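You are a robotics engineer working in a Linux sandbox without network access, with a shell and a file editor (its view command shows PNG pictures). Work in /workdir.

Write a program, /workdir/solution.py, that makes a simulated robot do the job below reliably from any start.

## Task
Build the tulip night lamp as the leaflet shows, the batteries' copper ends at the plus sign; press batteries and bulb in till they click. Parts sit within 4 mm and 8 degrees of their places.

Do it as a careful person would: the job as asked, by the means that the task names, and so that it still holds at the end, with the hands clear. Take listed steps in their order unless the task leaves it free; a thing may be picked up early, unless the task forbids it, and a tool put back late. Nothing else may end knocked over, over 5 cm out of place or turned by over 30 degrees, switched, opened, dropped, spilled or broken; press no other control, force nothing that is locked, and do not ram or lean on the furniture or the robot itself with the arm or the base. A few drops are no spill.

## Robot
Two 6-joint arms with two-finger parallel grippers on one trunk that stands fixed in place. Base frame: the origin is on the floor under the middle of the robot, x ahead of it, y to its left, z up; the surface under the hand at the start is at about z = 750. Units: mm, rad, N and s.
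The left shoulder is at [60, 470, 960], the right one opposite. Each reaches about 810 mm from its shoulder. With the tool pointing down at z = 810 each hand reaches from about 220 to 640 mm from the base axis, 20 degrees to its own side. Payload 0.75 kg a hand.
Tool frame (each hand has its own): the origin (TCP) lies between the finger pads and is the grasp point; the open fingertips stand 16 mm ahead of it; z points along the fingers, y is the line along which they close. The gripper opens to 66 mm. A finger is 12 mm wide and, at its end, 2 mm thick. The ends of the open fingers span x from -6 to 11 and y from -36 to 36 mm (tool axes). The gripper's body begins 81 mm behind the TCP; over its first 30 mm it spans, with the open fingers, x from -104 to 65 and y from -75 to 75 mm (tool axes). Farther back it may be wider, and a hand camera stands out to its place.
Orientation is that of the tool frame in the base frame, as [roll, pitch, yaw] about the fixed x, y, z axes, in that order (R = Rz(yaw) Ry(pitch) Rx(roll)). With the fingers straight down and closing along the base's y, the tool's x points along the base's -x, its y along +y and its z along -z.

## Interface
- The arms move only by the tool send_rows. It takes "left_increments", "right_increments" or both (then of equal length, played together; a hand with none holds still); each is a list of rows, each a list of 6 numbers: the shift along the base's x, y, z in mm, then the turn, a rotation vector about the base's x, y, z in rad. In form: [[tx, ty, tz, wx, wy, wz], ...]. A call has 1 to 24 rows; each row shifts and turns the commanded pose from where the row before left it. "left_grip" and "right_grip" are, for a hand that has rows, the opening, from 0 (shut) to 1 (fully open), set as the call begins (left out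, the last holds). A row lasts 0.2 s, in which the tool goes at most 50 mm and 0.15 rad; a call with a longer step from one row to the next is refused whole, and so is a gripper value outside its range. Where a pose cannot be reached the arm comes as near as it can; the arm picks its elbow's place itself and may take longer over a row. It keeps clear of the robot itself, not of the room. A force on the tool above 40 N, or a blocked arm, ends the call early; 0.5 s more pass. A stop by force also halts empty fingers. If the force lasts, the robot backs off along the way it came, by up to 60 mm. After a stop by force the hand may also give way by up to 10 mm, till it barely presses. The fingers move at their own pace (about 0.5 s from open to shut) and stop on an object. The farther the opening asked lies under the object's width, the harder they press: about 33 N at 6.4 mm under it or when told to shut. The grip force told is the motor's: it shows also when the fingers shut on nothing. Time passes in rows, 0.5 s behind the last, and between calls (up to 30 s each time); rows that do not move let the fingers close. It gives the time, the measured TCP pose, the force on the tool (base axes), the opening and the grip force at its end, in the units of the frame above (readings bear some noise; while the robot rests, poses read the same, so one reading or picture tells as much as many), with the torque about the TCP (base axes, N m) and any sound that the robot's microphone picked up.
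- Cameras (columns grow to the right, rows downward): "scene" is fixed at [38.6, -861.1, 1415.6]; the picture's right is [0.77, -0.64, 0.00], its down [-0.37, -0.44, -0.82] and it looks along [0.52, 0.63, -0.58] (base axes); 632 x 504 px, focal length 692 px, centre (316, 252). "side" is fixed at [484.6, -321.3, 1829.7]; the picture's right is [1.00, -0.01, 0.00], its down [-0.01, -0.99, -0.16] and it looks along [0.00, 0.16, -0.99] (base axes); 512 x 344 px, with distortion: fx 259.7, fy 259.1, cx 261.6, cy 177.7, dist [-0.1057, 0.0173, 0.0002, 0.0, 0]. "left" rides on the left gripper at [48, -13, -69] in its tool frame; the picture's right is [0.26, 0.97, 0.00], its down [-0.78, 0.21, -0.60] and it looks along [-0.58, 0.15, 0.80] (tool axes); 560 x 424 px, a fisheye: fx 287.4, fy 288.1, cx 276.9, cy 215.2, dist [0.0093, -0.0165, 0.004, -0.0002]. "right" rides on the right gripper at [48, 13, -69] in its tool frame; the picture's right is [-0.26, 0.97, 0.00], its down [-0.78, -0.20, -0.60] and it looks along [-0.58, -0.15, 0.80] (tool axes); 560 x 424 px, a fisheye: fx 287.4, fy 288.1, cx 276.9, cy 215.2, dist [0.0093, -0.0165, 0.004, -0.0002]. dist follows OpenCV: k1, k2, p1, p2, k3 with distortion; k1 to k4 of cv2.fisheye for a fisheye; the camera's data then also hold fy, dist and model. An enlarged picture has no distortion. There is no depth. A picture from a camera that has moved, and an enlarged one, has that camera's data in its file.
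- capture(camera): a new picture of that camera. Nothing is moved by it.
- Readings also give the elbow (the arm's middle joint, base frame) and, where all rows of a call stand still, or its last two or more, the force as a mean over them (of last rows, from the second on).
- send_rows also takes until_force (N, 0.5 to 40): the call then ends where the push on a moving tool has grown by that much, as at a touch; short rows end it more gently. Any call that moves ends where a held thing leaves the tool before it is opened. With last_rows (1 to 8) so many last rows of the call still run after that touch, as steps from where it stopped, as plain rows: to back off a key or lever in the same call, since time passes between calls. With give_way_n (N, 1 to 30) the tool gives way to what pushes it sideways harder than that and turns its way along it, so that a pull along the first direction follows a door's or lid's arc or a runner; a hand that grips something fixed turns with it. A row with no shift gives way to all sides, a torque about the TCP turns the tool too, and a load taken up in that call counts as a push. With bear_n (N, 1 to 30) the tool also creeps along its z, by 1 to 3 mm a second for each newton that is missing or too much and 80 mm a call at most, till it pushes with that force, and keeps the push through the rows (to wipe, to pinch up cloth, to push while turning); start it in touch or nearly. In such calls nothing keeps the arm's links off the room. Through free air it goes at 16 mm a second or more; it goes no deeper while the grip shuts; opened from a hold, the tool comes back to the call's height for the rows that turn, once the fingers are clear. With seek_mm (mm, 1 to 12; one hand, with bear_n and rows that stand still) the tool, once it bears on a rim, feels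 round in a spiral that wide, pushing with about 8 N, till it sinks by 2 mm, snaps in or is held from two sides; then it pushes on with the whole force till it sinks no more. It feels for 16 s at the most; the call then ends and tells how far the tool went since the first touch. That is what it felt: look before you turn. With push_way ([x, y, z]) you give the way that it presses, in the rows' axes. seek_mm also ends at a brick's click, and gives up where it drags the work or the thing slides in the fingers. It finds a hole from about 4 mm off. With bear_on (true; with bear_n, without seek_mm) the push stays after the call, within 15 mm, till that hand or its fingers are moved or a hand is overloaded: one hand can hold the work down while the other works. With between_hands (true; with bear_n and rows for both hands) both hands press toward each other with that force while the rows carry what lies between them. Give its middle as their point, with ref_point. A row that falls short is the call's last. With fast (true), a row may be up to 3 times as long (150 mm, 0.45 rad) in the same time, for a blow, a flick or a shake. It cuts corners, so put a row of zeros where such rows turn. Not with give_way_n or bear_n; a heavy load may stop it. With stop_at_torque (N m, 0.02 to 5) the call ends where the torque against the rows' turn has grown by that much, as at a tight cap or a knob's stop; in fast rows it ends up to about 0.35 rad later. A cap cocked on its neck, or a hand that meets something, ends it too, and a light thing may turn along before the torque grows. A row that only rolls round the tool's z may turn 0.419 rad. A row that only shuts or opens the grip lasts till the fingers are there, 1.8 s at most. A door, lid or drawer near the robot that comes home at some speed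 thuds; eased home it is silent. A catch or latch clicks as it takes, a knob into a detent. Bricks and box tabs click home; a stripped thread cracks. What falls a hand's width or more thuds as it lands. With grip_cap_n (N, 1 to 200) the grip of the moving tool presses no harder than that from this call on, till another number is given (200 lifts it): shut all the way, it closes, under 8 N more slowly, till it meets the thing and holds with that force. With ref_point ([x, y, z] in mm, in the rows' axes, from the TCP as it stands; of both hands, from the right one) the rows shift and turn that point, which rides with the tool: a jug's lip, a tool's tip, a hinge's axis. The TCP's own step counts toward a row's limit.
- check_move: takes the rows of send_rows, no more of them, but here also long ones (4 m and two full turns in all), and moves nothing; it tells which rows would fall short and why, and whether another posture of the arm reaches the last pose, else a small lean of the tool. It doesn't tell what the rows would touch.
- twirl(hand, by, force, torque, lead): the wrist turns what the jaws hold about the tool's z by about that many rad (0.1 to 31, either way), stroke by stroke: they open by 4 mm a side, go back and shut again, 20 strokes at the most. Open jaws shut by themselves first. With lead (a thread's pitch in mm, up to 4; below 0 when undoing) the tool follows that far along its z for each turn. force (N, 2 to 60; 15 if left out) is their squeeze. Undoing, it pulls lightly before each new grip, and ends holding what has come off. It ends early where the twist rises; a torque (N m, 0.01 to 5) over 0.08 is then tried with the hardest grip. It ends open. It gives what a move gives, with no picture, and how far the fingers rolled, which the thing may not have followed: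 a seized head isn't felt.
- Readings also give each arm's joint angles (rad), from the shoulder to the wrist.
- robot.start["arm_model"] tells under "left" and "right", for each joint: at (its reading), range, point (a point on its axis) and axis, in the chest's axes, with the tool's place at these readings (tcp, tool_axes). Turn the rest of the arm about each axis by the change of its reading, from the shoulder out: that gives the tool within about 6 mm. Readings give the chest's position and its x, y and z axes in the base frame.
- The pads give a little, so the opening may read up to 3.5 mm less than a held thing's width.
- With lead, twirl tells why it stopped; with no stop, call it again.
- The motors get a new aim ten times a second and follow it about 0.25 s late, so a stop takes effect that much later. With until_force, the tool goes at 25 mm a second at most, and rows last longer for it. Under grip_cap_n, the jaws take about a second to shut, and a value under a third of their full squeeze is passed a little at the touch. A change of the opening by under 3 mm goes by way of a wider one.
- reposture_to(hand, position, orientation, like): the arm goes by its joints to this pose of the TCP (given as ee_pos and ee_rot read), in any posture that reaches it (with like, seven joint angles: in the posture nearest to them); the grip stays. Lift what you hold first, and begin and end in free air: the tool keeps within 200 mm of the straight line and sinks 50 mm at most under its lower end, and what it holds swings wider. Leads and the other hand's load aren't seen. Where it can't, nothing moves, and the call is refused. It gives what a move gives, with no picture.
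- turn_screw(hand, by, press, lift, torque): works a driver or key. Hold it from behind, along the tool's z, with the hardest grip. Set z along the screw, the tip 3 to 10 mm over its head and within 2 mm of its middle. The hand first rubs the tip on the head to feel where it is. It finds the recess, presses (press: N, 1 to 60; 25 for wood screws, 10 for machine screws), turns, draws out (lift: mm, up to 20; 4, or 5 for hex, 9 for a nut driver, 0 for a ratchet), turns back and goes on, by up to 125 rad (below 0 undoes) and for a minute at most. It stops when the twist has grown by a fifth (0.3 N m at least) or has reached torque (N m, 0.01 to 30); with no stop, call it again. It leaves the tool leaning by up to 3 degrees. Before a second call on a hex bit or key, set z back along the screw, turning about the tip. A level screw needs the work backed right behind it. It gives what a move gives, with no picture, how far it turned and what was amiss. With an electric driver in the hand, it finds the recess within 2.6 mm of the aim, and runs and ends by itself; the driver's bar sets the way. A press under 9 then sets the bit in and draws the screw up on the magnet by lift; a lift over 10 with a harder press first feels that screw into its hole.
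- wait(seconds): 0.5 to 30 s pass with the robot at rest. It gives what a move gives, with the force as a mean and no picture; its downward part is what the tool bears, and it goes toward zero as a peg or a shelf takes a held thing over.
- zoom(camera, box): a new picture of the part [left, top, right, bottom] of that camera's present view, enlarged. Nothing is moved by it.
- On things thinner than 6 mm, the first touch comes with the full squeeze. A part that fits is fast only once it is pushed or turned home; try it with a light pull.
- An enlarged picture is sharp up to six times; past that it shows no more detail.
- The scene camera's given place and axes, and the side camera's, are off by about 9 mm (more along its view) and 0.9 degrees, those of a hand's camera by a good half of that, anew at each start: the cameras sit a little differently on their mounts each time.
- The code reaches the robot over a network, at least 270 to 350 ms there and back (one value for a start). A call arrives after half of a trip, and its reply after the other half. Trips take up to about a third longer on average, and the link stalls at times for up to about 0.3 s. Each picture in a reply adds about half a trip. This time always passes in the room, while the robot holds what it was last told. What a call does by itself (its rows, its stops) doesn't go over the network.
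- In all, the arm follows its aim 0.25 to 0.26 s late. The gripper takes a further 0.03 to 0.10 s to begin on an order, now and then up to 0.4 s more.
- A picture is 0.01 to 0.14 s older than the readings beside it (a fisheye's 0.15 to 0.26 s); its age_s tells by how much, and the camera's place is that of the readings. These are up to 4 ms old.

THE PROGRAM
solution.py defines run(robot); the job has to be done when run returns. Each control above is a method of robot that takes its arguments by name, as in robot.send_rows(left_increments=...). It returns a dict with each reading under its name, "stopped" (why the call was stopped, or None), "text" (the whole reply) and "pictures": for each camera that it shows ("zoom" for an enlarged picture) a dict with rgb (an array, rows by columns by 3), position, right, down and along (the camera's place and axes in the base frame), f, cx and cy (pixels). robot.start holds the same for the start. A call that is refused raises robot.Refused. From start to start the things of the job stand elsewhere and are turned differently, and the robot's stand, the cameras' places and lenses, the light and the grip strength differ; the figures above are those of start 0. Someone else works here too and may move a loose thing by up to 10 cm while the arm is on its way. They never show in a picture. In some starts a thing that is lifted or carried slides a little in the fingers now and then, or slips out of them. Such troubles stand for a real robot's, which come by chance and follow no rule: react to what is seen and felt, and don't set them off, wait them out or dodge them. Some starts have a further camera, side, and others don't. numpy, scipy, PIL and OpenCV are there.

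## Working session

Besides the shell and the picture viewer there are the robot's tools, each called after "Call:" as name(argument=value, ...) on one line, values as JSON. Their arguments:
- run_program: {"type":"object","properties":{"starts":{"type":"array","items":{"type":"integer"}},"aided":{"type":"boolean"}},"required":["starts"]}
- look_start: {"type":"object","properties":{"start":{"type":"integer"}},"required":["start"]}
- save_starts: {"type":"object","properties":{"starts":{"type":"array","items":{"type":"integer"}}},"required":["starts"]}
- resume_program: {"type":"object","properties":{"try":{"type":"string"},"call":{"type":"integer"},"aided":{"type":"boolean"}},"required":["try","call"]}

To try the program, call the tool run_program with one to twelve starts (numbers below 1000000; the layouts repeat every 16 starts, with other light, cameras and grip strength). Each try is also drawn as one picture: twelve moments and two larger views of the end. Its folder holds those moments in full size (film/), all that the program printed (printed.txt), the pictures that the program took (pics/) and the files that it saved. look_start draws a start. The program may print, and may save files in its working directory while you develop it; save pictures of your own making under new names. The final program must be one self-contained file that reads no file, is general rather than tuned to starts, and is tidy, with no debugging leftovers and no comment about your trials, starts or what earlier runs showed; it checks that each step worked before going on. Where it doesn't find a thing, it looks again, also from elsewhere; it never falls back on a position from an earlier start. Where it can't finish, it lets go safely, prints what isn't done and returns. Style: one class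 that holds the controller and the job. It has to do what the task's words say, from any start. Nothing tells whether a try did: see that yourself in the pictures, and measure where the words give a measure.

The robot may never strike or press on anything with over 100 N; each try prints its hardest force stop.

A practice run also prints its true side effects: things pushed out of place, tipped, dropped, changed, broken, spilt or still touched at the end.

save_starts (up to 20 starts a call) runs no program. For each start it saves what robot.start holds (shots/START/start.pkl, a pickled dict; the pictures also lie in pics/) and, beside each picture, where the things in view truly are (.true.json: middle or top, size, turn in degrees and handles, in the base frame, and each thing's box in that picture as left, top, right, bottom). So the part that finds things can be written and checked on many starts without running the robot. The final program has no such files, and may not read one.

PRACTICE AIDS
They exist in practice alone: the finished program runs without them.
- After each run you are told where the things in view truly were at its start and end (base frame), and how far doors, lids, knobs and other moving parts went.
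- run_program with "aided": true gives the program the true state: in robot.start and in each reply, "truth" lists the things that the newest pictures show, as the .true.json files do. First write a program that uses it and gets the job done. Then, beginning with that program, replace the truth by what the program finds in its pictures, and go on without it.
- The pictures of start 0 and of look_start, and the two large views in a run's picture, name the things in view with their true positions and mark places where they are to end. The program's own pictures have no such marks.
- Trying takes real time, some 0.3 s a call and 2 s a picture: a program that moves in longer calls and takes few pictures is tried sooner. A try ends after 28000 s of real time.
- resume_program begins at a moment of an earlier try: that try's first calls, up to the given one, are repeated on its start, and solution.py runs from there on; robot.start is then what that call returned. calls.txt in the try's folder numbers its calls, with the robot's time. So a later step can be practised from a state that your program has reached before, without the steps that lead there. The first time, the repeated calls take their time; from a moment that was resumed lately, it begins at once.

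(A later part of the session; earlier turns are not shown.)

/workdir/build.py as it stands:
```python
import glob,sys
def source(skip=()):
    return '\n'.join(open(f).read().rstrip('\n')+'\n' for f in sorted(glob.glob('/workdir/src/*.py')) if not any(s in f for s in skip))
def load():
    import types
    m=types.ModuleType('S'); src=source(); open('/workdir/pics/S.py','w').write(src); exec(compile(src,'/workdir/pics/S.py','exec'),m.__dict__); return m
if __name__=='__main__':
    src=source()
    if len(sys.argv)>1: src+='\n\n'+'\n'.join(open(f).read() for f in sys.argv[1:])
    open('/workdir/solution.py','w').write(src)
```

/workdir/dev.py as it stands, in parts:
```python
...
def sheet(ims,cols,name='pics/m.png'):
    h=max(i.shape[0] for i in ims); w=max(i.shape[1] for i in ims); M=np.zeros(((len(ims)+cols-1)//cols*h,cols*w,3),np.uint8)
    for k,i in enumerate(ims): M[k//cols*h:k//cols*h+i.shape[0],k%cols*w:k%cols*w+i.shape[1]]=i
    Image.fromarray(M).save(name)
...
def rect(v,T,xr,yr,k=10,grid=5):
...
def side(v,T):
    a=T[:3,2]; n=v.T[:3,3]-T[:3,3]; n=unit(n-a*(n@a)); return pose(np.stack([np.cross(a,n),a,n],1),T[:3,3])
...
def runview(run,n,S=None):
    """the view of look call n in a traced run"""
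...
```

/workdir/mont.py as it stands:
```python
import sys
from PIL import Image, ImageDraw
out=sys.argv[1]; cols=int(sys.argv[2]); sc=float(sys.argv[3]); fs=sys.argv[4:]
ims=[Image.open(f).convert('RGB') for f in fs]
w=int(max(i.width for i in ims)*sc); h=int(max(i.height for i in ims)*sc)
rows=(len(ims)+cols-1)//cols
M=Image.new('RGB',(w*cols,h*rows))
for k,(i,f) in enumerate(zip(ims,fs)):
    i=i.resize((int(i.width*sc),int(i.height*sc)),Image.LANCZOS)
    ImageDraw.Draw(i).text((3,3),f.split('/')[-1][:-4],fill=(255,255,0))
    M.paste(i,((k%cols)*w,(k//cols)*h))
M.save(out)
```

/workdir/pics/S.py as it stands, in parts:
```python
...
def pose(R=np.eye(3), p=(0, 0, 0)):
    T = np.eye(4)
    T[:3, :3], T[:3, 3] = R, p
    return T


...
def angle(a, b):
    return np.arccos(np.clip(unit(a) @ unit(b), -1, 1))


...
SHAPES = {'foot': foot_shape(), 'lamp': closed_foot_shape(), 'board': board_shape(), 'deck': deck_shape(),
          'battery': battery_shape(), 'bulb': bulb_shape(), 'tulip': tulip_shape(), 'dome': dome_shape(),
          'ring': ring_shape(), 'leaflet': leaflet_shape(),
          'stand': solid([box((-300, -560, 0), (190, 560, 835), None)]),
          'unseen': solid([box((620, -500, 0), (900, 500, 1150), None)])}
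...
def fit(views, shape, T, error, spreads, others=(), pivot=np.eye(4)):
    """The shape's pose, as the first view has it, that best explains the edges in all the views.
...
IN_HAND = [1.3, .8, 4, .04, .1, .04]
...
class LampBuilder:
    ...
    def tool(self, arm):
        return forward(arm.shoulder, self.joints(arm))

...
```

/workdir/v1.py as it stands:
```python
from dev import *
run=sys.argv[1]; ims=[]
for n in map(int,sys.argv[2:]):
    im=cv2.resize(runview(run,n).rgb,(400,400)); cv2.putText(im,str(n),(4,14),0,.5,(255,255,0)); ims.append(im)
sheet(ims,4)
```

```bash
cd /workdir && for s in 36 37 46; do echo "=== $s"; grep -v ' mv ' runs/023_start$s/log.txt | grep -E '!|plan|picked F|placed F|seated|lost|slid|end cpu' | cut -c1-130; done | tail -92
```

```text
[417 959s] plan ring [ 497.2 -151.6  751.9] right cost 0.7 final lean -0 gap 39
[424 975s]   ! right stopped in row 6 (right hand): the held thing left the tool; the commanded pose is now the None F [1.7 3.4 1.
[425 976s]   ! right stopped in row 1 (right hand): the held thing left the tool; the commanded pose is now the None F [ 0.7 -0.5 
[441 1002s] seated True 1.57 2.39 False
[445 1014s] end cpu 199.173588592
=== 37
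[79 208s] plan battery [416.2  68.  763.1] left cost 5.9 via [ 284.9 -104.4  757. ] lean -75 gap 26
[84 227s] picked False
[112 292s] plan battery [523.8  33.1 759.1] left cost 6.9 via [ 284.9 -105.6  757. ] lean 120 gap 26
[140 349s] seated True 0.62 0.54 False
[147 368s] plan battery [ 282.8 -105.5  756. ] right cost 0.7 final lean -90 gap 26
[176 436s]   ! right None snap F [-6.8 -4.1 11.5]
[177 438s] seated True 0.79 0.25 True
[184 456s] plan battery [ 251.9 -171.6  757.7] right cost 0.5 final lean -90 gap 26
[208 510s]   ! right None snap F [-4.4 -4.4 12.8]
[209 511s] seated True 0.72 0.39 True
[214 521s] plan deck [ 414.2 -396.4  758.8] right cost 0.2 final lean 12 gap 66
[237 567s] seated True 2.13 0.56 False
[246 594s] plan bulb [257.  161.  765.4] left cost 8.0 via [322.8  75.  763.2] lean -90 gap 28
[273 657s] seated True 3.45 2.5 False
[280 679s] plan bulb [327.1  73.4 764.1] right cost 2.5 final lean 75 gap 28
[307 748s]   ! right None snap F [-3.5  0.5 13.5]
[308 750s] seated True 0.34 0.89 True
[316 769s] plan tulip [345.  143.9 758.3] right cost 1.4 final lean 45 gap 36
[344 820s] seated True 3.17 0.2 False
[351 839s] plan tulip [354.4  68.9 757.7] right cost 0.0 final lean 25 gap 36
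[374 885s] seated True 16.96 0.51 False
[389 906s] seated True 3.12 0.96 False
[396 925s] plan tulip [362.7  -5.8 757.9] right cost 0.1 final lean 25 gap 36
[420 968s] seated True 2.56 0.96 False
[425 980s] plan dome [ 443.9 -571.9  756.2] right cost 0.0 final lean 22 gap 36
[471 1058s] seated True 1.99 0.65 False
[478 1077s] plan ring [ 287.2 -290.3  750.4] right cost 0.6 final lean -0 gap 39
[487 1097s]   ! right stopped in row 4 (right hand): the held thing left the tool; the commanded pose is now the None F [1.4 0.1 3
[487 1097s] lost ring [ 290.2 -288.8  750.2]
[489 1101s] picked False
[494 1113s] plan ring [ 286.5 -293.3  750.9] right cost 0.8 final lean -15 gap 39
[506 1143s]   ! right stopped in row 5 (right hand): the held thing left the tool; the commanded pose is now the None F [-2.  -0.5
[509 1148s] fit slid ring 0.51 moved [ -3.    1.7 -18.7  23.7 -16.6   1.3] vs [-4.9 -5.  22.6]
[513 1169s] lost ring [ 483.2 -223.   927.7]
[515 1172s] placed False
[528 1202s] plan ring [ 283.9 -294.8  750.5] right cost 0.8 final lean -15 gap 39
[539 1231s]   ! right stopped in row 1 (right hand): the held thing left the tool; the commanded pose is now the None F [0.5 0.8 1
[539 1231s] lost ring [ 284.1 -293.7  750.1]
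[541 1234s] picked False
[545 1244s] plan ring [ 283.3 -294.8  750.4] right cost 1.9 final lean -0 gap 39
[552 1260s]   ! right stopped in row 6 (right hand): the held thing left the tool; the commanded pose is now the None F [-0.1 -0.5
[571 1293s] seated True 2.51 2.76 False
[575 1304s] end cpu 238.743251883
=== 46
[74 189s] plan battery [389.4 323.6 762. ] left cost 5.4 via [312. -30. 757.] lean 90 gap 26
[84 216s]   ! left stopped in row 6 (left hand): the held thing left the tool; the commanded pose is now the  None F [-0.8  0.1  0
[84 216s] lost battery [390.1 325.4 761.9]
[86 220s] picked False
[98 251s] plan battery [338.2 370.2 757.1] left cost 5.6 via [312. -30. 757.] lean 105 gap 26
[117 286s] seated True 2.1 0.71 False
[123 301s] plan battery [314.  -30.4 757.8] right cost 1.4 final lean -75 gap 26
[151 364s]   ! right None snap F [ 0.9  0.5 13.1]
[152 365s] seated True 0.58 0.67 True
[159 382s] plan battery [ 317.8 -124.6  756.9] right cost 1.4 final lean -75 gap 26
[179 425s]   ! right None snap F [ 0.7  0.5 12.8]
[180 426s] seated True 0.37 0.62 True
[185 437s] plan deck [ 411.3 -295.1  758.6] right cost 0.2 final lean 12 gap 66
[209 484s] seated True 2.08 1.42 False
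[216 505s] plan bulb [ 348.7 -180.4  761.6] right cost 0.8 final lean 55 gap 28
[241 557s]   ! right None snap F [-0.3 -1.4 13.3]
[242 558s] seated True 0.79 0.31 True
[251 584s] plan tulip [407.7 262.7 755.8] left cost 1.5 final lean 45 gap 36
[279 634s] seated True 1.75 0.11 False
[287 657s] plan tulip [395.7 188.6 755.9] left cost 0.5 final lean 35 gap 36
[319 717s] seated True 2.0 0.66 False
[326 736s] plan tulip [386.  115.  756.5] right cost 1.6 final lean 35 gap 36
[355 792s] seated True 1.84 0.75 False
[360 805s] plan dome [ 386.1 -428.1  757.1] right cost 0.6 final lean 32 gap 36
[398 868s] seated True 1.31 0.08 False
[408 898s] plan ring [554.9  61.5 750.6] left cost 12.7 via [315.7 -32.5 750. ] lean 30 gap 49
[435 951s] seated True 4.99 3.22 False
[441 968s] plan ring [318.3 -37.2 751.5] right cost 2.7 final lean 30 gap 39
[450 993s]   ! right stopped in row 6 (right hand): the held thing left the tool; the commanded pose is now the None F [-0.2  0.6 
[453 997s] fit slid ring 0.35 moved [-11.4   3.4 -11.7 -12.9 -24.7  -1.7] vs [-16.5   7.1  26. ]
[454 1004s] lost ring [316.4 -39.5 750.1]
[457 1011s] picked False
[461 1020s] plan ring [314.1 -42.3 750.3] right cost 4.1 final lean 30 gap 33
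[469 1040s]   ! right stopped in row 2 (right hand): the held thing left the tool; the commanded pose is now the None F [0.1 2.  0
[469 1040s] lost ring [312.8 -45.2 750.1]
[471 1044s] picked False
[475 1054s] plan ring [312.2 -44.1 750.7] right cost 4.6 final lean 30 gap 39
[482 1072s]   ! right stopped in row 6 (right hand): the held thing left the tool; the commanded pose is now the None F [0.  0.3 1
[483 1073s]   ! right stopped in row 2 (right hand): the held thing left the tool; the commanded pose is now the None F [-0.4  0. 
[504 1110s] fit slid ring 0.74 moved [ 0.5  0.1 -0.5  0.7  0.4  0.1] vs [-4.6 -2.1  1.5]
[504 1110s] seated True 2.64 2.15 False
[508 1122s] end cpu 196.084556557
```

```bash
cd /workdir && cat l1.py; for r in runs/021_start* runs/022_start*; do echo "== $r"; awk '/=== install ring/{p=1} p' $r/log.txt | grep -E '!|plan|picked|placed|seated|lost|slid|checked' | cut -c1-110; done | head -150; grep -n "ring" runs/021_start16/solution.py 2>/dev/null | grep handling; ls runs/021_start16 | grep -v jpg
```

```text
import glob,re,sys,numpy as np
for f in sorted(glob.glob('runs/%s*/log.txt'%sys.argv[1])):
    L=open(f).read().split('\n'); out=[]
    for i,l in enumerate(L):
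        if 'picked True' in l and (' %s '%sys.argv[2]) in L[i-1]:
            p=[np.array(re.search(r'-> \[(.*?)\]',x)[1].split(),float) for x in L[i-3:i-1] if '->' in x]
            if len(p)==2: out.append('%s %s F%s s%s gap%s'%(L[i-2].split()[3],(p[1]-p[0]).round(0),re.search(r'F \[(.*?)\]',L[i-2])[1].split()[2],L[i-1].split()[5],L[i-2].split()[-1]))
    print(f[9:16],' | '.join(out))
== runs/021_start16
== runs/021_start17
== runs/021_start19
[350 869s] plan ring [506.3 -27.  751.8] right cost 1.6 final lean 30 gap 39
[359 892s] picked True
[374 918s] seated True 2.45 2.67 False
[376 927s] placed True
[377 927s] checked True 2.06 12.14
[381 940s] plan ring [ 313.4 -198.4  928.3] right cost 0.0 final lean -0 gap 39
[388 956s]   ! right stopped in row 3 (right hand): the held thing left the tool; the commanded pose is now th
[390 960s] picked False
[394 970s] plan ring [ 313.4 -198.3  928.4] right cost 0.0 final lean 15 gap 39
[402 990s] picked True
[414 1011s]   ! right stopped in row 1 (right hand): the held thing left the tool; the commanded pose is now t
[414 1011s] lost ring [ 312.4 -198.7  750.2]
[414 1011s] seated False 5.38 0.36 False
[415 1013s] placed False
== runs/021_start20
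[437 1122s] plan ring [ 497.4 -152.4  752.6] right cost 0.6 final lean 15 gap 39
[439 1128s] picked False
[448 1152s] plan ring [ 568.1 -168.5  752.8] right cost 1.0 final lean 15 gap 39
[457 1174s] picked True
[460 1182s] fit slid ring 0.88 moved [-0.2  1.   0.5  0.5  0.4 -0.6] vs [10.8  4.3  2.4]
[474 1206s] seated True 1.39 2.11 False
[476 1213s] placed True
[477 1213s] checked True 0.73 0.9
== runs/021_start21
== runs/021_start22
== runs/021_start24
== runs/021_start25
[363 909s] plan ring [417.  -65.1 752.1] right cost 0.6 final lean 15 gap 39
[372 931s] picked True
[388 964s] seated True 2.3 0.83 False
[390 971s] placed True
[391 971s] checked True 1.53 2.3
== runs/021_start26
[361 888s] plan ring [366.8 143.2 748.7] left cost 6.2 via [424.8   2.5 758. ] lean 15 gap 49
[371 914s] picked True
[394 974s] placed False
[402 996s] plan ring [364.8 144.2 751.9] left cost 6.8 via [420.4   5.1 758. ] lean 15 gap 39
[411 1014s] picked True
[434 1072s] placed False
[442 1095s] plan ring [367.3 145.  752. ] left cost 7.0 via [424.8   2.5 758. ] lean 30 gap 49
[449 1111s] picked True
[469 1168s] placed False
[477 1192s] plan ring [366.4 145.9 752. ] left cost 7.3 via [420.4  -5.1 758. ] lean -15 gap 39
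[485 1212s] picked True
[505 1246s] seated True 3.75 0.77 False
[507 1256s] placed True
[511 1268s] plan ring [423.4  -6.2 759.6] right cost 2.7 final lean 30 gap 49
[521 1295s] picked True
[524 1305s] fit slid ring 0.09 moved [  2.8   0.   -9.9 -23.2   2.4   0.8] vs [ 162.4 -203.4  219.7]
[528 1320s] fit slid ring 0.09 moved [  4.  -13.8  -7.3 -26.7   5.1  -0.4] vs [ 160.4 -231.7  201.9]
[544 1358s] placed False
[564 1414s] plan ring [426.8 -36.9 757.3] right cost 4.6 final lean 15 gap 49
[575 1439s] picked True
[598 1503s] placed False
[618 1556s] plan ring [427.  -36.4 757.3] right cost 5.2 final lean -30 gap 49
[635 1605s] picked False
== runs/021_start29
== runs/021_start30
== runs/021_start31
== runs/022_start19
== runs/022_start21
== runs/022_start26
856:    'ring': handling(holds(27, np.array([0, 2.5, 8]), 12, {0: 0, 15: 0, 30: .8, -15: .4, -30: 1.5}, headings=(90, 270))
calls.txt
film
film.png
log.txt
pics
printed.txt
solution.py
state_084.pkl
state_189.pkl
state_219.pkl
state_246.pkl
state_275.pkl
state_309.pkl
state_352.pkl
state_439.pkl
views.pkl
```

```bash
cd /workdir && OMP_NUM_THREADS=1 python3 v1.py 023_start38 525 528 530 546 595 602 621 629
```

```text
(no output)
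```

View /workdir/pics/m.png

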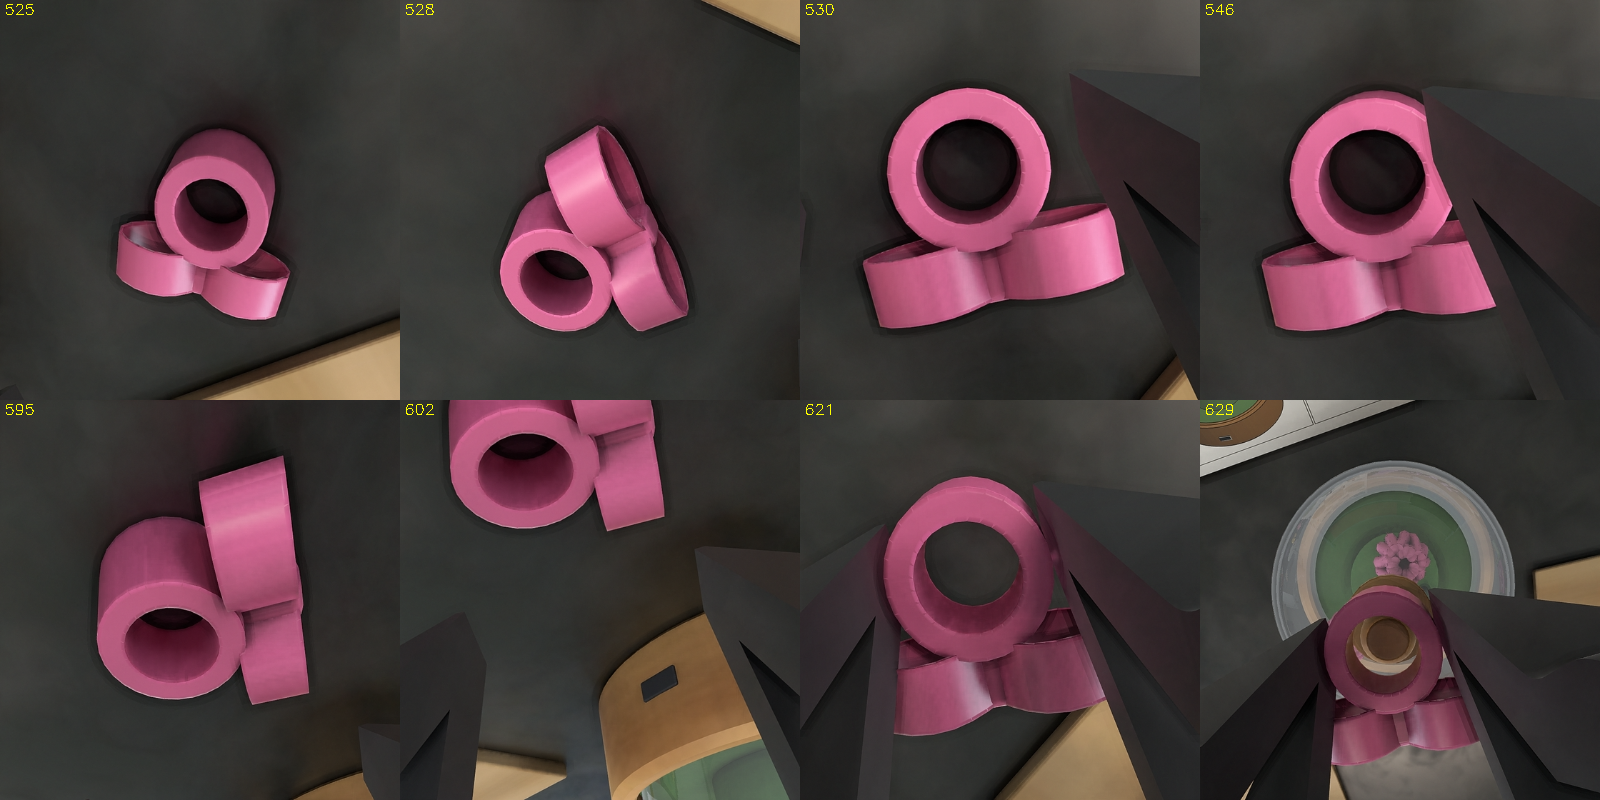

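```bash
cd /workdir && awk '/=== install dome/{p=1} p' runs/023_start32/log.txt | cut -c1-150 | sed -n 14,50p; echo; awk '/=== install dome/{p=1} p' runs/023_start34/log.txt | cut -c1-150 | sed -n 14,56p
```

```text
[448 1012s] fit held dome 0.92 moved [ 0.7 -0.1 -0.1 -0.1 -0.3 -0. ] vs [-4.1 -1.  -0.8]
[448 1012s] picked True
[449 1019s]     mv r [ 86.2 371.1 111.5   1.4  -0.3  24.1] -> [ 578.6 -235.2 1088.2] F [-9.1 -4.6 -6. ] gap 15.1
[450 1022s]     mv r [ 86.2 371.1 111.5   1.4  -0.3  24.1] -> [ 572.9 -205.9 1065.5] F [9.9 4.5 2. ] gap 15.1
[451 1022s] fit track lamp 0.67 moved [ 1.9 -0.1  0.5  0.   0.   0. ] vs [-3.6 -0.3  0.4]
[451 1022s] fit held dome 0.86 moved [-0.1  0.2 -0.   0.1  0.   0. ] vs [-3.7 -0.2  0.2]
[452 1024s]     mv r [-4.1  7.6 -2.2  0.   0.   0. ] -> [ 569.2 -198.5 1065.3] F [9.2 4.2 2.3] gap 15.1
[453 1026s]     mv r [ -1.4   0.6 -14.2   0.    0.    0. ] -> [ 567.6 -198.4 1049.2] F [9.3 5.6 1.3] gap 15.1
[454 1028s]     mv r [  0.6   0.6 -13.9   0.    0.    0. ] -> [ 567.5 -198.  1035.9] F [10.1  4.3  1.5] gap 15.1
[455 1029s]     mv r [  0.7   0.2 -14.    0.    0.    0. ] -> [ 567.4 -197.6 1025.1] F [8.1 4.3 0.4] gap 15.1
[456 1031s]     mv r [ -0.1  -0.5 -15.1   0.    0.    0. ] -> [ 566.3 -197.9 1011.1] F [7.  4.  0.6] gap 15.1
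[457 1032s]     mv r [  0.9  -0.4 -15.7   0.    0.    0. ] -> [ 566.1 -197.9 1000.3] F [5.1 3.9 0.3] gap 15.1
[458 1034s]     mv r [ -0.1  -1.  -10.3   0.    0.    0. ] -> [ 565.2 -198.7  990.9] F [4.5 3.3 0.4] gap 15.1
[459 1035s]     mv r [  0.4  -0.2 -11.1   0.    0.    0. ] -> [ 565.1 -198.9  984.4] F [3.4 1.4 1.3] gap 15.1
[460 1039s]     mv r [ 2.3  2.6 87.3 -0.5  1.5  0.2] -> [ 567.7 -198.5 1074.7] F [-7.  -4.  -5.3] gap 15.1
[461 1041s]     mv r [ 1.2 -8.  12.6  1.2 -1.1  0.5] -> [ 574.2 -204.8 1069.5] F [9.3 3.4 1.8] gap 15.1
[462 1041s] fit track lamp 0.60 moved [ 0.  -0.2 -0.   0.   0.   0. ] vs [-3.6 -0.5  0.4]
[462 1041s] fit held dome 0.92 moved [ 0. -0. -0. -0. -0.  0.] vs [-4.  -1.3  0.3]
[463 1043s]     mv r [-3.7  4.1 -4.2  0.   0.   0. ] -> [ 570.4 -199.8 1064.7] F [9.9 4.5 1.6] gap 15.1
[464 1045s]     mv r [ -0.5   0.3 -14.1   0.    0.    0. ] -> [ 568.3 -200.  1050.3] F [8.7 3.5 1.4] gap 15.1
[465 1047s]     mv r [  1.5   0.5 -14.1   0.    0.    0. ] -> [ 568.9 -199.6 1039.2] F [8.7 4.  1.8] gap 15.1
[466 1048s]     mv r [  0.2  -0.3 -14.8   0.    0.    0. ] -> [ 568.4 -200.1 1025.1] F [6.3 3.5 0.5] gap 15.1
[467 1050s]     mv r [  0.6   0.4 -15.1   0.    0.    0. ] -> [ 568.8 -199.7 1014.6] F [6.1 3.2 1. ] gap 15.1
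[468 1052s]     mv r [ -1.   -0.7 -11.6   0.    0.    0. ] -> [ 567.2 -200.2 1002.3] F [5.9 3.4 0.5] gap 15.1
[469 1053s]     mv r [  0.7   0.  -11.3   0.    0.    0. ] -> [ 567.4 -200.3  995.8] F [4.  2.4 1.7] gap 15.1
[470 1054s]     mv r [-0.6 -0.6 -8.   0.   0.   0. ] -> [ 566.2 -200.7  988.4] F [3.8 2.7 0.4] gap 15.1
[471 1056s]     mv r [ 0.6 -0.1 -8.6  0.   0.   0. ] -> [ 565.9 -200.6  983.1] F [3.9 2.  1.4] gap 15.1
[472 1059s]     mv r [ 2.9  1.5 88.6 -0.7  1.4 -0. ] -> [ 568.5 -200.7 1073.8] F [-8.3 -5.4 -5.9] gap 15.1
[473 1066s]     mv r [-147.1  -90.2 -135.3    0.2    0.6   20.9] -> [ 421.3 -291.3  948. ] F [0.8 0.1 1.7] gap 15.1
[474 1066s]     mv r [-147.1  -90.2 -135.3    0.2    0.6   20.9] -> [ 421.1 -291.   947.4] F [ 0.5 -0.6  2.1] gap 15.1
[475 1068s]     mv r [ 1.2  1.2 -4.6  0.   0.   0. ] -> [ 422.3 -289.1  942.5] F [-0.3  0.   1.6] gap 15.1
[476 1069s]     mv r [ 1.1  1.1 -4.6  0.   0.   0. ] -> [ 423.5 -287.9  938.6] F [0.4 0.2 1.9] gap 15.1
[477 1070s]     mv r [ 0.8 -0.1 -4.7  0.   0.   0. ] -> [ 424.  -287.5  933.8] F [1.5 0.1 1.9] gap 15.1
[478 1072s]     mv r [ 0.2 -0.5 -4.7  0.   0.   0. ] -> [ 423.8 -287.   929.4] F [ 0.5 -0.3  1.1] gap 15.1
[479 1073s]     mv r [ 0.4 -1.  -4.7  0.   0.   0. ] -> [ 424.1 -287.5  924.1] F [0.5 0.7 0.7] gap 15.1
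[480 1074s]     mv r [ 0.1 -0.7 -4.6  0.   0.   0. ] -> [ 424.5 -287.9  922.1] F [-1.4  0.   5.5] gap 15.1
[481 1075s]     mv r [-0.6 -0.5 -4.2  0.   0.   0. ] -> [ 425.3 -287.   921.8] F [-1.3  1.7  8.5] gap 15.1

[380 883s] picked True
[381 890s]     mv r [ 37.  342.6 110.5   0.9  -0.4  44.6] -> [ 492.9 -194.1 1087.7] F [-6.4 -5.2 -5.5] gap 14.9
[382 892s]     mv r [ 37.  342.6 110.5   0.9  -0.4  44.6] -> [ 490.3 -184.4 1067.5] F [8.1 4.5 2. ] gap 14.9
[383 892s] fit track lamp 0.79 moved [ 1.7  0.5  0.5 -0.   0.  -0. ] vs [-7.5 -0.8  0.6]
[383 892s] fit held dome 0.94 moved [-0. -0.  0. -0.  0.  0.] vs [-7.4 -0.6  1.3]
[384 895s]     mv r [-6.6  7.7 -2.7  0.   0.   0. ] -> [ 483.5 -176.6 1061.3] F [7.2 4.3 0.7] gap 14.9
[385 896s]     mv r [  0.2   1.6 -13.6   0.    0.    0. ] -> [ 483.2 -175.6 1048.4] F [7.1 5.2 0.5] gap 14.9
[386 898s]     mv r [  0.1   0.6 -13.7   0.    0.    0. ] -> [ 483.1 -175.4 1035.4] F [8.  5.9 0.6] gap 14.9
[387 899s]     mv r [ -0.    0.3 -13.8   0.    0.    0. ] -> [ 481.9 -175.6 1021.1] F [8.2 5.1 1.1] gap 14.9
[388 901s]     mv r [  1.3   0.6 -13.7   0.    0.    0. ] -> [ 482.4 -175.2 1011.4] F [ 6.4  4.7 -0.6] gap 14.9
[389 903s]     mv r [ -0.6  -0.5 -15.7   0.    0.    0. ] -> [ 481.4 -176.4  996.5] F [5.6 4.6 0.3] gap 14.9
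[390 904s]     mv r [-0.1  0.5 -8.3  0.   0.   0. ] -> [ 480.8 -176.3  990.5] F [4.2 3.1 0.1] gap 14.9
[391 906s]     mv r [  0.2   0.1 -10.5   0.    0.    0. ] -> [ 481.4 -176.   985.5] F [3.6 3.1 1. ] gap 14.9
[392 909s]     mv r [ 2.8  1.6 89.2 -1.   1.1  0.2] -> [ 482.6 -175.1 1077.4] F [-6.8 -5.4 -4.7] gap 14.9
[393 911s]     mv r [-0.7 -4.7  6.9  0.8 -1.1 -0.4] -> [ 486.6 -176.5 1069.3] F [8.1 5.  2.4] gap 14.9
[394 911s] fit track lamp 0.82 moved [-0.  -0.1 -0.1 -0.  -0.  -0. ] vs [-7.5 -1.   0.5]
[394 911s] fit held dome 0.93 moved [-0.  0. -0.  0.  0.  0.] vs [-6.9 -0.5  1. ]
[395 913s]     mv r [-3.1  1.  -4.   0.   0.   0. ] -> [ 483.7 -176.1 1064.4] F [8.5 5.  1.5] gap 14.9
[396 915s]     mv r [ -1.    1.4 -14.1   0.    0.    0. ] -> [ 482.6 -174.8 1049.9] F [8.2 5.4 1.4] gap 14.9
[397 916s]     mv r [  0.3   0.2 -14.    0.    0.    0. ] -> [ 482.1 -174.7 1036.5] F [7.7 5.5 1.4] gap 14.9
[398 918s]     mv r [  0.5   0.1 -14.1   0.    0.    0. ] -> [ 481.7 -174.7 1023.7] F [5.6 4.9 1.4] gap 14.9
[399 920s]     mv r [  0.6  -0.3 -14.6   0.    0.    0. ] -> [ 481.6 -174.6 1011.9] F [7.2 5.  0.9] gap 14.9
[400 921s]     mv r [ -0.   -1.  -15.9   0.    0.    0. ] -> [ 480.  -175.7  996.6] F [5.9 3.5 0.3] gap 14.9
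[401 922s]     mv r [ 1.4  0.2 -8.3  0.   0.   0. ] -> [ 481.1 -175.4  993.2] F [4.5 3.5 0.1] gap 14.9
[402 924s]     mv r [ -1.2  -1.  -13.3   0.    0.    0. ] -> [ 479.8 -177.4  980.9] F [ 3.3  2.7 -0.6] gap 14.9
[403 925s]     mv r [ 0.1  0.2 -1.   0.   0.   0. ] -> [ 479.7 -177.5  979.5] F [4.2 2.6 0.1] gap 14.9
[404 925s] fit track lamp 0.90 moved [ 0.1  0.3 -0.2 -0.   0.   0. ] vs [-7.3 -0.7  0.3]
[404 925s] fit held dome 0.93 moved [ 0.  0. -0.  0. -0. -0.] vs [-7.5 -0.5  0.3]
[405 928s]     mv r [  0.3   0.8 -11.9   0.    0.    0. ] -> [ 480.3 -177.   974.2] F [1.6 1.3 0.6] gap 14.9
[406 929s]     mv r [-1.9 -0.7 -6.9  0.   0.   0. ] -> [ 479.1 -177.9  968.1] F [2.1 1.4 1.6] gap 14.9
[407 929s] fit track lamp 0.90 moved [-0.2  0.1  0.  -0.   0.   0. ] vs [-7.5 -0.6  0.3]
[407 929s] fit held dome 0.93 moved [ 0. -0.  0. -0. -0. -0.] vs [-7.2 -0.4  0.9]
[408 932s]     mv r [  4.1   1.  -15.7  -1.9   2.7   0.4] -> [ 482.5 -177.6  956.7] F [ 1.  -0.4  1.8] gap 14.9
[409 934s]     mv r [ 0.8  0.8 11.   0.5 -1.1 -0.2] -> [ 484.2 -177.6  961.2] F [2.9 2.2 1.7] gap 14.9
[410 936s]     mv r [-0.7  4.  -1.5  0.   0.   0. ] -> [ 482.2 -174.4  960.8] F [-0.7 -0.1 -0.6] gap 14.9
[411 937s]     mv r [ 1.1  0.7 -5.   0.   0.   0. ] -> [ 483.9 -173.2  960.6] F [1.  0.2 1.4] gap 14.9
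[412 938s]     mv r [-1.2 -1.2 -5.   0.   0.   0. ] -> [ 483.6 -173.3  956.1] F [0.8 0.3 1.2] gap 14.9
[413 939s]     mv r [-1.3 -1.3 -5.2  0.   0.   0. ] -> [ 482.1 -174.4  950. ] F [ 1.4 -0.2  2.1] gap 14.9
[414 940s]     mv r [-0.3 -0.3 -4.3  0.   0.   0. ] -> [ 482.7 -173.9  948.3] F [2.4 1.  9.9] gap 14.9
[414 940s] sunk 0.54
[415 942s]     mv r [ 2.3  2.7  6.9  0.5 -0.9 -0.2] -> [ 482.6 -173.7  948.4] F [-2.5 -2.1  0.7] gap 14.9
[416 942s] fit track lamp 0.91 moved [-0.1  0.2 -0.1 -0.   0.   0. ] vs [-7.7 -0.4  0.2]
[416 942s] fit held dome 0.93 moved [-1.3 -0.2 -0.  -0.1  0.5 -0. ] vs [-7.5 -0.4  0.1]
```

```bash
cd /workdir && sed -n '/^\[295 /,/^\[375 /p' runs/023_start38/log.txt | cut -c1-150 | head -75
```

```text
[295 677s] fit track tulip 0.90 moved [-4.2 -0.9 -0.9 -1.   4.3  0.1] vs [-4.2 -3.7 -0.2]
[295 677s] plan tulip [430.   92.8 757.6] right cost 1.3 final lean 45 gap 36
[296 682s]     mv r [ 36.9  38.2   5.3  24.7   9.3 -13. ] -> [434.5  91.  889.3] F [1.3 2.  2.6] gap 35.8
[297 682s] fit track tulip 0.91 moved [-0.5 -0.2  0.1 -0.   0.1  0. ] vs [-4.6 -3.8 -0. ]
[298 686s]     mv r [ 4.6 -3.4  0.  -0.4 -0.1 -0.5] -> [438.1  86.8 888.4] F [2.9 3.2 2.4] gap 35.8
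[299 687s]     mv r [-0.9  2.1 -7.2  0.   0.   0. ] -> [437.1  88.7 881.4] F [0.  0.  2.4] gap 35.8
[300 688s]     mv r [ 0.1  0.2 -8.8  0.   0.   0. ] -> [436.8  89.2 874.2] F [2.1 2.7 2.3] gap 35.8
[301 690s]     mv r [ 0.4 -0.3 -9.6  0.   0.   0. ] -> [436.2  89.2 863.8] F [-0.2  1.1  2.1] gap 35.8
[302 691s]     mv r [ 1.1 -0.3 -8.7  0.   0.   0. ] -> [436.3  90.  855.3] F [0.8 0.8 0.9] gap 35.8
[303 694s]     mv r [0. 0. 0. 0. 0. 0.] -> [436.6  90.3 855.1] F [0.  0.3 4.8] gap 15.2
[304 696s]     mv r [ 2.9  3.6 72.5  1.7 -1.5  0.1] -> [438.7  89.9 891. ] F [-1.2 -1.2 -3.3] gap 14.0
[305 696s] fit held tulip 0.89 moved [-0.3 -1.2 -0.  -0.8  0.1  0.2] vs [-6.  -5.9 -0.1]
[305 696s] picked True
[306 703s]     mv r [ 141.2 -293.5    8.1   -0.1   -3.7  -10.5] -> [ 581.9 -200.9  960.1] F [2.1 1.2 2.4] gap 14.0
[307 704s]     mv r [ 141.2 -293.5    8.1   -0.1   -3.7  -10.5] -> [ 580.4 -197.2  938.1] F [ 0.9 -0.2  2.9] gap 14.0
[308 704s] fit track deck 0.00 moved [0. 0. 0. 0. 0. 0.] vs [-4.8 -4.6  1.3]
[308 704s] fit held tulip 0.91 moved [-1.  -1.2  0.1 -0.8  0.6  0.1] vs [-7.7 -6.8  0.1]
[309 707s]     mv r [  0.7  -3.6 -12.2  -1.3  -1.1  -1.1] -> [ 580.8 -200.4  926.1] F [ 2.1 -0.5  1.6] gap 14.0
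[310 709s]     mv r [-0.2  1.4 -5.8  0.   0.   0. ] -> [ 579.7 -198.7  920.6] F [ 2.7 -0.3  2.8] gap 14.0
[311 709s] fit track deck 0.00 moved [0. 0. 0. 0. 0. 0.] vs [-4.8 -4.6  1.3]
[311 709s] fit held tulip 0.90 moved [ 0.4  0.4  0.1  0.2 -0.2  0.1] vs [-8.1 -6.  -0.3]
[312 711s]     mv r [ 0.3 -0.2 -9.9  0.   0.   0. ] -> [ 579.6 -197.9  910.5] F [ 1.6 -1.1  2.7] gap 14.0
[313 712s]     mv r [ 0.3 -1.1 -5.6  0.   0.   0. ] -> [ 579.4 -197.2  905.3] F [ 2.  -0.4  2.1] gap 14.0
[314 714s]     mv r [ 0.3 -1.4 -5.6  0.   0.   0. ] -> [ 579.4 -196.9  901.7] F [1.8 0.7 4.5] gap 14.2
[315 715s]     mv r [ 0.  -1.2 -4.8  0.   0.   0. ] -> [ 580.5 -196.8  901.7] F [0.1 0.1 7. ] gap 14.2
[315 715s] sunk 17.04
[316 716s]     mv r [ 0.3  4.7  7.2  0.8 -0.4  0.1] -> [ 580.9 -196.4  901.7] F [ 0.  -1.3  4.1] gap 14.2
[317 716s] fit track deck 0.68 moved [ 0.2  1.   0.4  0.  -0.  -0. ] vs [-4.7 -4.6  1.7]
[317 716s] fit held tulip 0.91 moved [ 0.1  0.2 -0.3  0.1 -0.1  0. ] vs [-6.4 -5.7 -0.5]
[317 716s] seated True 16.89 1.69 False
[318 720s]     mv r [ 2.7  1.6 68.1  0.7 -2.   0.3] -> [ 580.9 -197.   938.8] F [-1.6  0.1 -4.6] gap 14.3
[319 722s]     mv r [ -1.5  -5.6 -36.6  -1.4   2.1  -1. ] -> [ 582.8 -202.5  932.5] F [ 2.3 -0.5  2.2] gap 14.3
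[320 722s] fit track deck 0.00 moved [-0.  0.  0.  0.  0.  0.] vs [-4.7 -4.6  1.7]
[320 722s] fit held tulip 0.92 moved [-0.1 -0.2  0.1 -0.   0.  -0. ] vs [-6.8 -5.7 -0.6]
[321 725s]     mv r [ -2.8   3.3 -10.2   0.    0.    0. ] -> [ 579.1 -198.2  923.1] F [1.5 0.4 1.8] gap 14.3
[322 725s] fit track deck 0.00 moved [-0.  0.  0.  0.  0.  0.] vs [-4.7 -4.6  1.7]
[322 725s] fit held tulip 0.91 moved [ 0.2  0.2  0.1  0.1 -0.1  0. ] vs [-6.2 -5.3  0. ]
[323 727s]     mv r [  0.1  -0.1 -11.9   0.    0.    0. ] -> [ 579.5 -197.1  911.9] F [1.6 0.6 1.5] gap 14.3
[324 729s]     mv r [ 2.  -2.5  7.4 -0.7  0.8 -0.1] -> [ 581.6 -200.8  917.7] F [2.3 0.1 1.6] gap 14.3
[325 731s]     mv r [-1.   3.  -3.7  0.   0.   0. ] -> [ 580.2 -197.7  913.6] F [1.7 0.4 2.7] gap 14.3
[326 732s]     mv r [ 0.2  0.6 -5.   0.   0.   0. ] -> [ 580.3 -196.4  908.5] F [0.9 0.2 1.9] gap 14.3
[327 733s]     mv r [ 0.2 -0.6 -5.   0.   0.   0. ] -> [ 580.5 -196.2  905. ] F [3.2 0.  1.3] gap 14.3
[328 734s]     mv r [-0.2 -1.1 -5.4  0.   0.   0. ] -> [ 579.8 -196.   901.5] F [2.4 1.5 4.1] gap 14.5
[329 736s]     mv r [ 0.1 -1.1 -4.5  0.   0.   0. ] -> [ 579.9 -195.6  901.1] F [1.1 0.6 5.5] gap 14.1
[329 736s] sunk 15.83
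[330 737s]     mv r [-0.6  4.4  7.6  0.5 -0.4  0.4] -> [ 579.5 -196.1  900. ] F [-0.8 -0.7  0.7] gap 14.1
[331 737s] fit track deck 0.81 moved [-0.3  0.8 -0.3  0.  -0.  -0. ] vs [-4.9 -3.8  1.4]
[331 737s] fit held tulip 0.90 moved [-0.3 -0.5 -0.2 -0.3  0.2  0. ] vs [-6.3 -4.7 -0.3]
[331 737s] seated True 14.89 0.44 False
[332 740s]     mv r [ 2.8  1.6 69.4  0.7 -2.   0.3] -> [ 580.1 -195.5  941.4] F [-1.2 -0.4 -3.7] gap 14.1
[333 746s]     mv r [-293.1 -240.8  123.   -29.9   43.7  -46.4] -> [ 301.9 -437.4 1097.3] F [4.4 1.7 3.2] gap 14.1
[334 748s]     mv r [-293.1 -240.8  123.   -29.9   43.7  -46.4] -> [ 295.4 -442.2 1098.7] F [2.9 1.1 0.5] gap 14.1
[335 753s]     mv l [ 215.4 -490.4 -205.3  -24.8  -33.5  -59.3] -> [502.1 -57.1 877.5] F [-6.4  6.9  1. ] gap 65.6
[336 753s] fit find lamp 0.94 moved [-1.2  1.4  1.3 -0.3  0.3 -2.9] vs [-7.  -2.   1.6]
[337 757s]     mv l [-29.4 -31.2  49.4   6.7 -17.7   2. ] -> [475.3 -86.9 899. ] F [  7.2 -10.7  -0.8] gap 65.6
[338 757s] fit find deck 0.80 moved [ 1.  -1.8 -1.3  0.1 -0.4  3.6] vs [-5.  -4.   1.4]
[339 763s]     mv l [-187.2  520.9  166.3    7.4   42.8   66.8] -> [ 291.6  425.2 1102. ] F [ 4.2 -0.9  2. ] gap 65.6
[340 764s]     mv l [-187.2  520.9  166.3    7.4   42.8   66.8] -> [ 291.   425.3 1101.4] F [ 4.4 -0.7  2.1] gap 65.6
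[341 770s]     mv r [ 287.9  245.5 -185.9   34.7  -37.8   50. ] -> [ 568.2 -199.7  939.3] F [-7.1 -2.5  0.8] gap 14.1
[342 772s]     mv r [ 287.9  245.5 -185.9   34.7  -37.8   50. ] -> [ 576.5 -189.9  908.3] F [ 1.8 -0.2  3.4] gap 14.1
[343 772s] fit track deck 0.82 moved [-0.2  0.3 -0.3  0.  -0.  -0. ] vs [-5.2 -3.7  1.1]
[343 772s] fit held tulip 0.89 moved [-0.2 -0.5  0.  -0.3  0.1  0. ] vs [-6.4 -5.5 -0.9]
[344 776s]     mv r [ 4.4 -8.6 17.5  0.2 -2.3 -5. ] -> [ 581.8 -197.1  927.2] F [1.7 0.8 1.4] gap 14.1
[345 777s]     mv r [-2.1  0.4 -7.4  0.   0.   0. ] -> [ 579.3 -197.7  919.9] F [3.4 0.4 2.8] gap 14.1
[346 777s] fit track deck 0.47 moved [-0.1  0.2  0.   0.   0.   0. ] vs [-5.2 -3.5  1.2]
[346 777s] fit held tulip 0.90 moved [-0.6 -0.6  0.2 -0.4  0.4  0.1] vs [-6.7 -5.5 -0.1]
[347 779s]     mv r [ 0.9  2.  -8.2  0.   0.   0. ] -> [ 579.6 -195.   909.9] F [0.7 0.1 2.4] gap 14.1
[348 781s]     mv r [ 0.8 -0.5 -5.5  0.   0.   0. ] -> [ 580.2 -194.3  905.3] F [ 1.4 -1.   2.4] gap 14.1
[349 782s]     mv r [-0.1 -1.4 -5.7  0.   0.   0. ] -> [ 580.  -194.   901.7] F [ 2.6 -0.4  4.8] gap 14.1
[350 783s]     mv r [-0.3 -1.2 -4.8  0.   0.   0. ] -> [ 580.3 -193.8  901.7] F [0.2 0.7 5.9] gap 14.1
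[350 783s] sunk 17.06
[351 785s]     mv r [ 0.3  4.3  7.6  0.6 -0.7  0.3] -> [ 580.7 -193.4  901.9] F [0.  0.  4.2] gap 14.1
[352 785s] fit track deck 0.78 moved [ 0.4  0.4  0.2  0.  -0.  -0. ] vs [-4.8 -3.4  1.3]
[352 785s] fit held tulip 0.90 moved [ 0.  -0.3 -0.2 -0.2 -0.   0. ] vs [-5.8 -4.6 -0.3]
[352 785s] seated True 17.19 0.45 False
```

```bash
cd /workdir && OMP_NUM_THREADS=1 python3 v1.py 023_start38 305 308 311 317 331 346 352 411; cp pics/m.png pics/m1.png; python3 mont.py pics/m2.png 4 1 runs/023_start38/f30[58]*held* runs/023_start38/f311*held* runs/023_start38/f317* runs/023_start38/f331*held* runs/023_start38/f352*held* runs/023_start38/f411*held*
```

```text
(no output)
```

View /workdir/pics/m1.png

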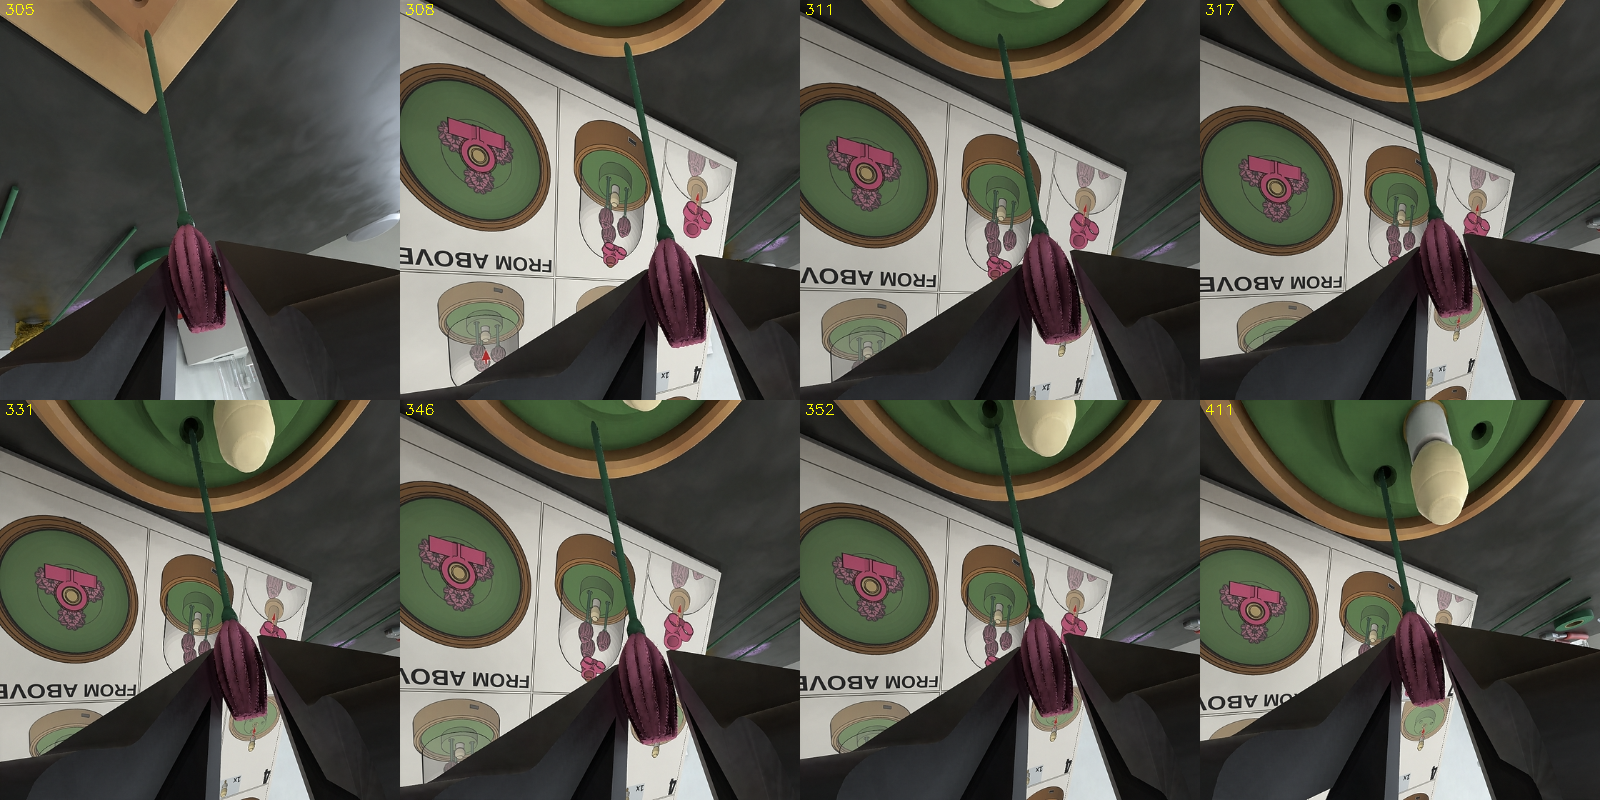

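View /workdir/pics/m2.png

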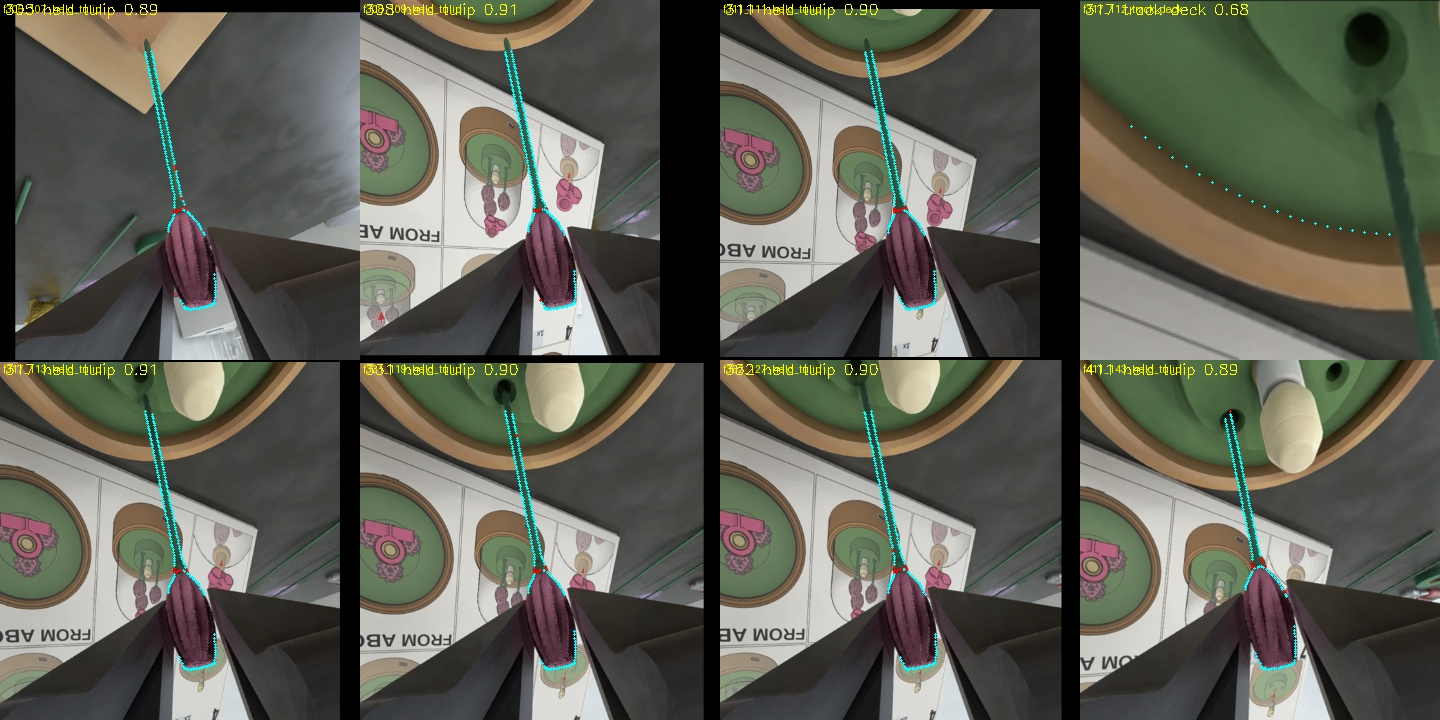

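```bash
cd /workdir && cat > t1.py <<'E'
from dev import *
ims=[]
for run,n in [('023_start38',305),('023_start38',308),('023_start38',311),('023_start38',380),('023_start38',395),('023_start38',430),('023_start40',354),('023_start39',254),('023_start34',287),('023_start37',0)]:
    try: v=runview(run,n)
    except Exception as e: continue
    if v.rec['held']: T=v.tool@v.rec['held'][0][1]
    else: T=[T for k,T in v.rec['things'] if k=='tulip' and T[2,2]<.5][0]
    f=fit([v],SHAPES['tulip'],T,4,IN_HAND,(),pose(p=Z*91)); T=f.T
    print(run,n,np.degrees(angle(T[:3,2],v.T[:3,3]-T[:3,3])),f.share)
    ims.append(rect(v,side(v,T),(-8,8),(-14,20),12,2))
sheet(ims,9)
E
OMP_NUM_THREADS=1 python3 t1.py
```

```text
023_start38 305 33.19755569846974 0.1395663357026302
023_start38 308 30.54497003000743 0.1658157602663707
023_start38 311 30.821494950590832 0.16204615817618917
023_start38 380 39.13926157401891 0.8207885304659498
023_start38 395 33.052643967803746 0.4444781013783904
023_start38 430 25.75565890902914 0.5445544554455446
023_start40 354 43.8801834035217 0.15529172320217097
023_start39 254 33.8763594024124 0.10227312138728324
023_start34 287 42.71158284842298 0.19105589386689864
```

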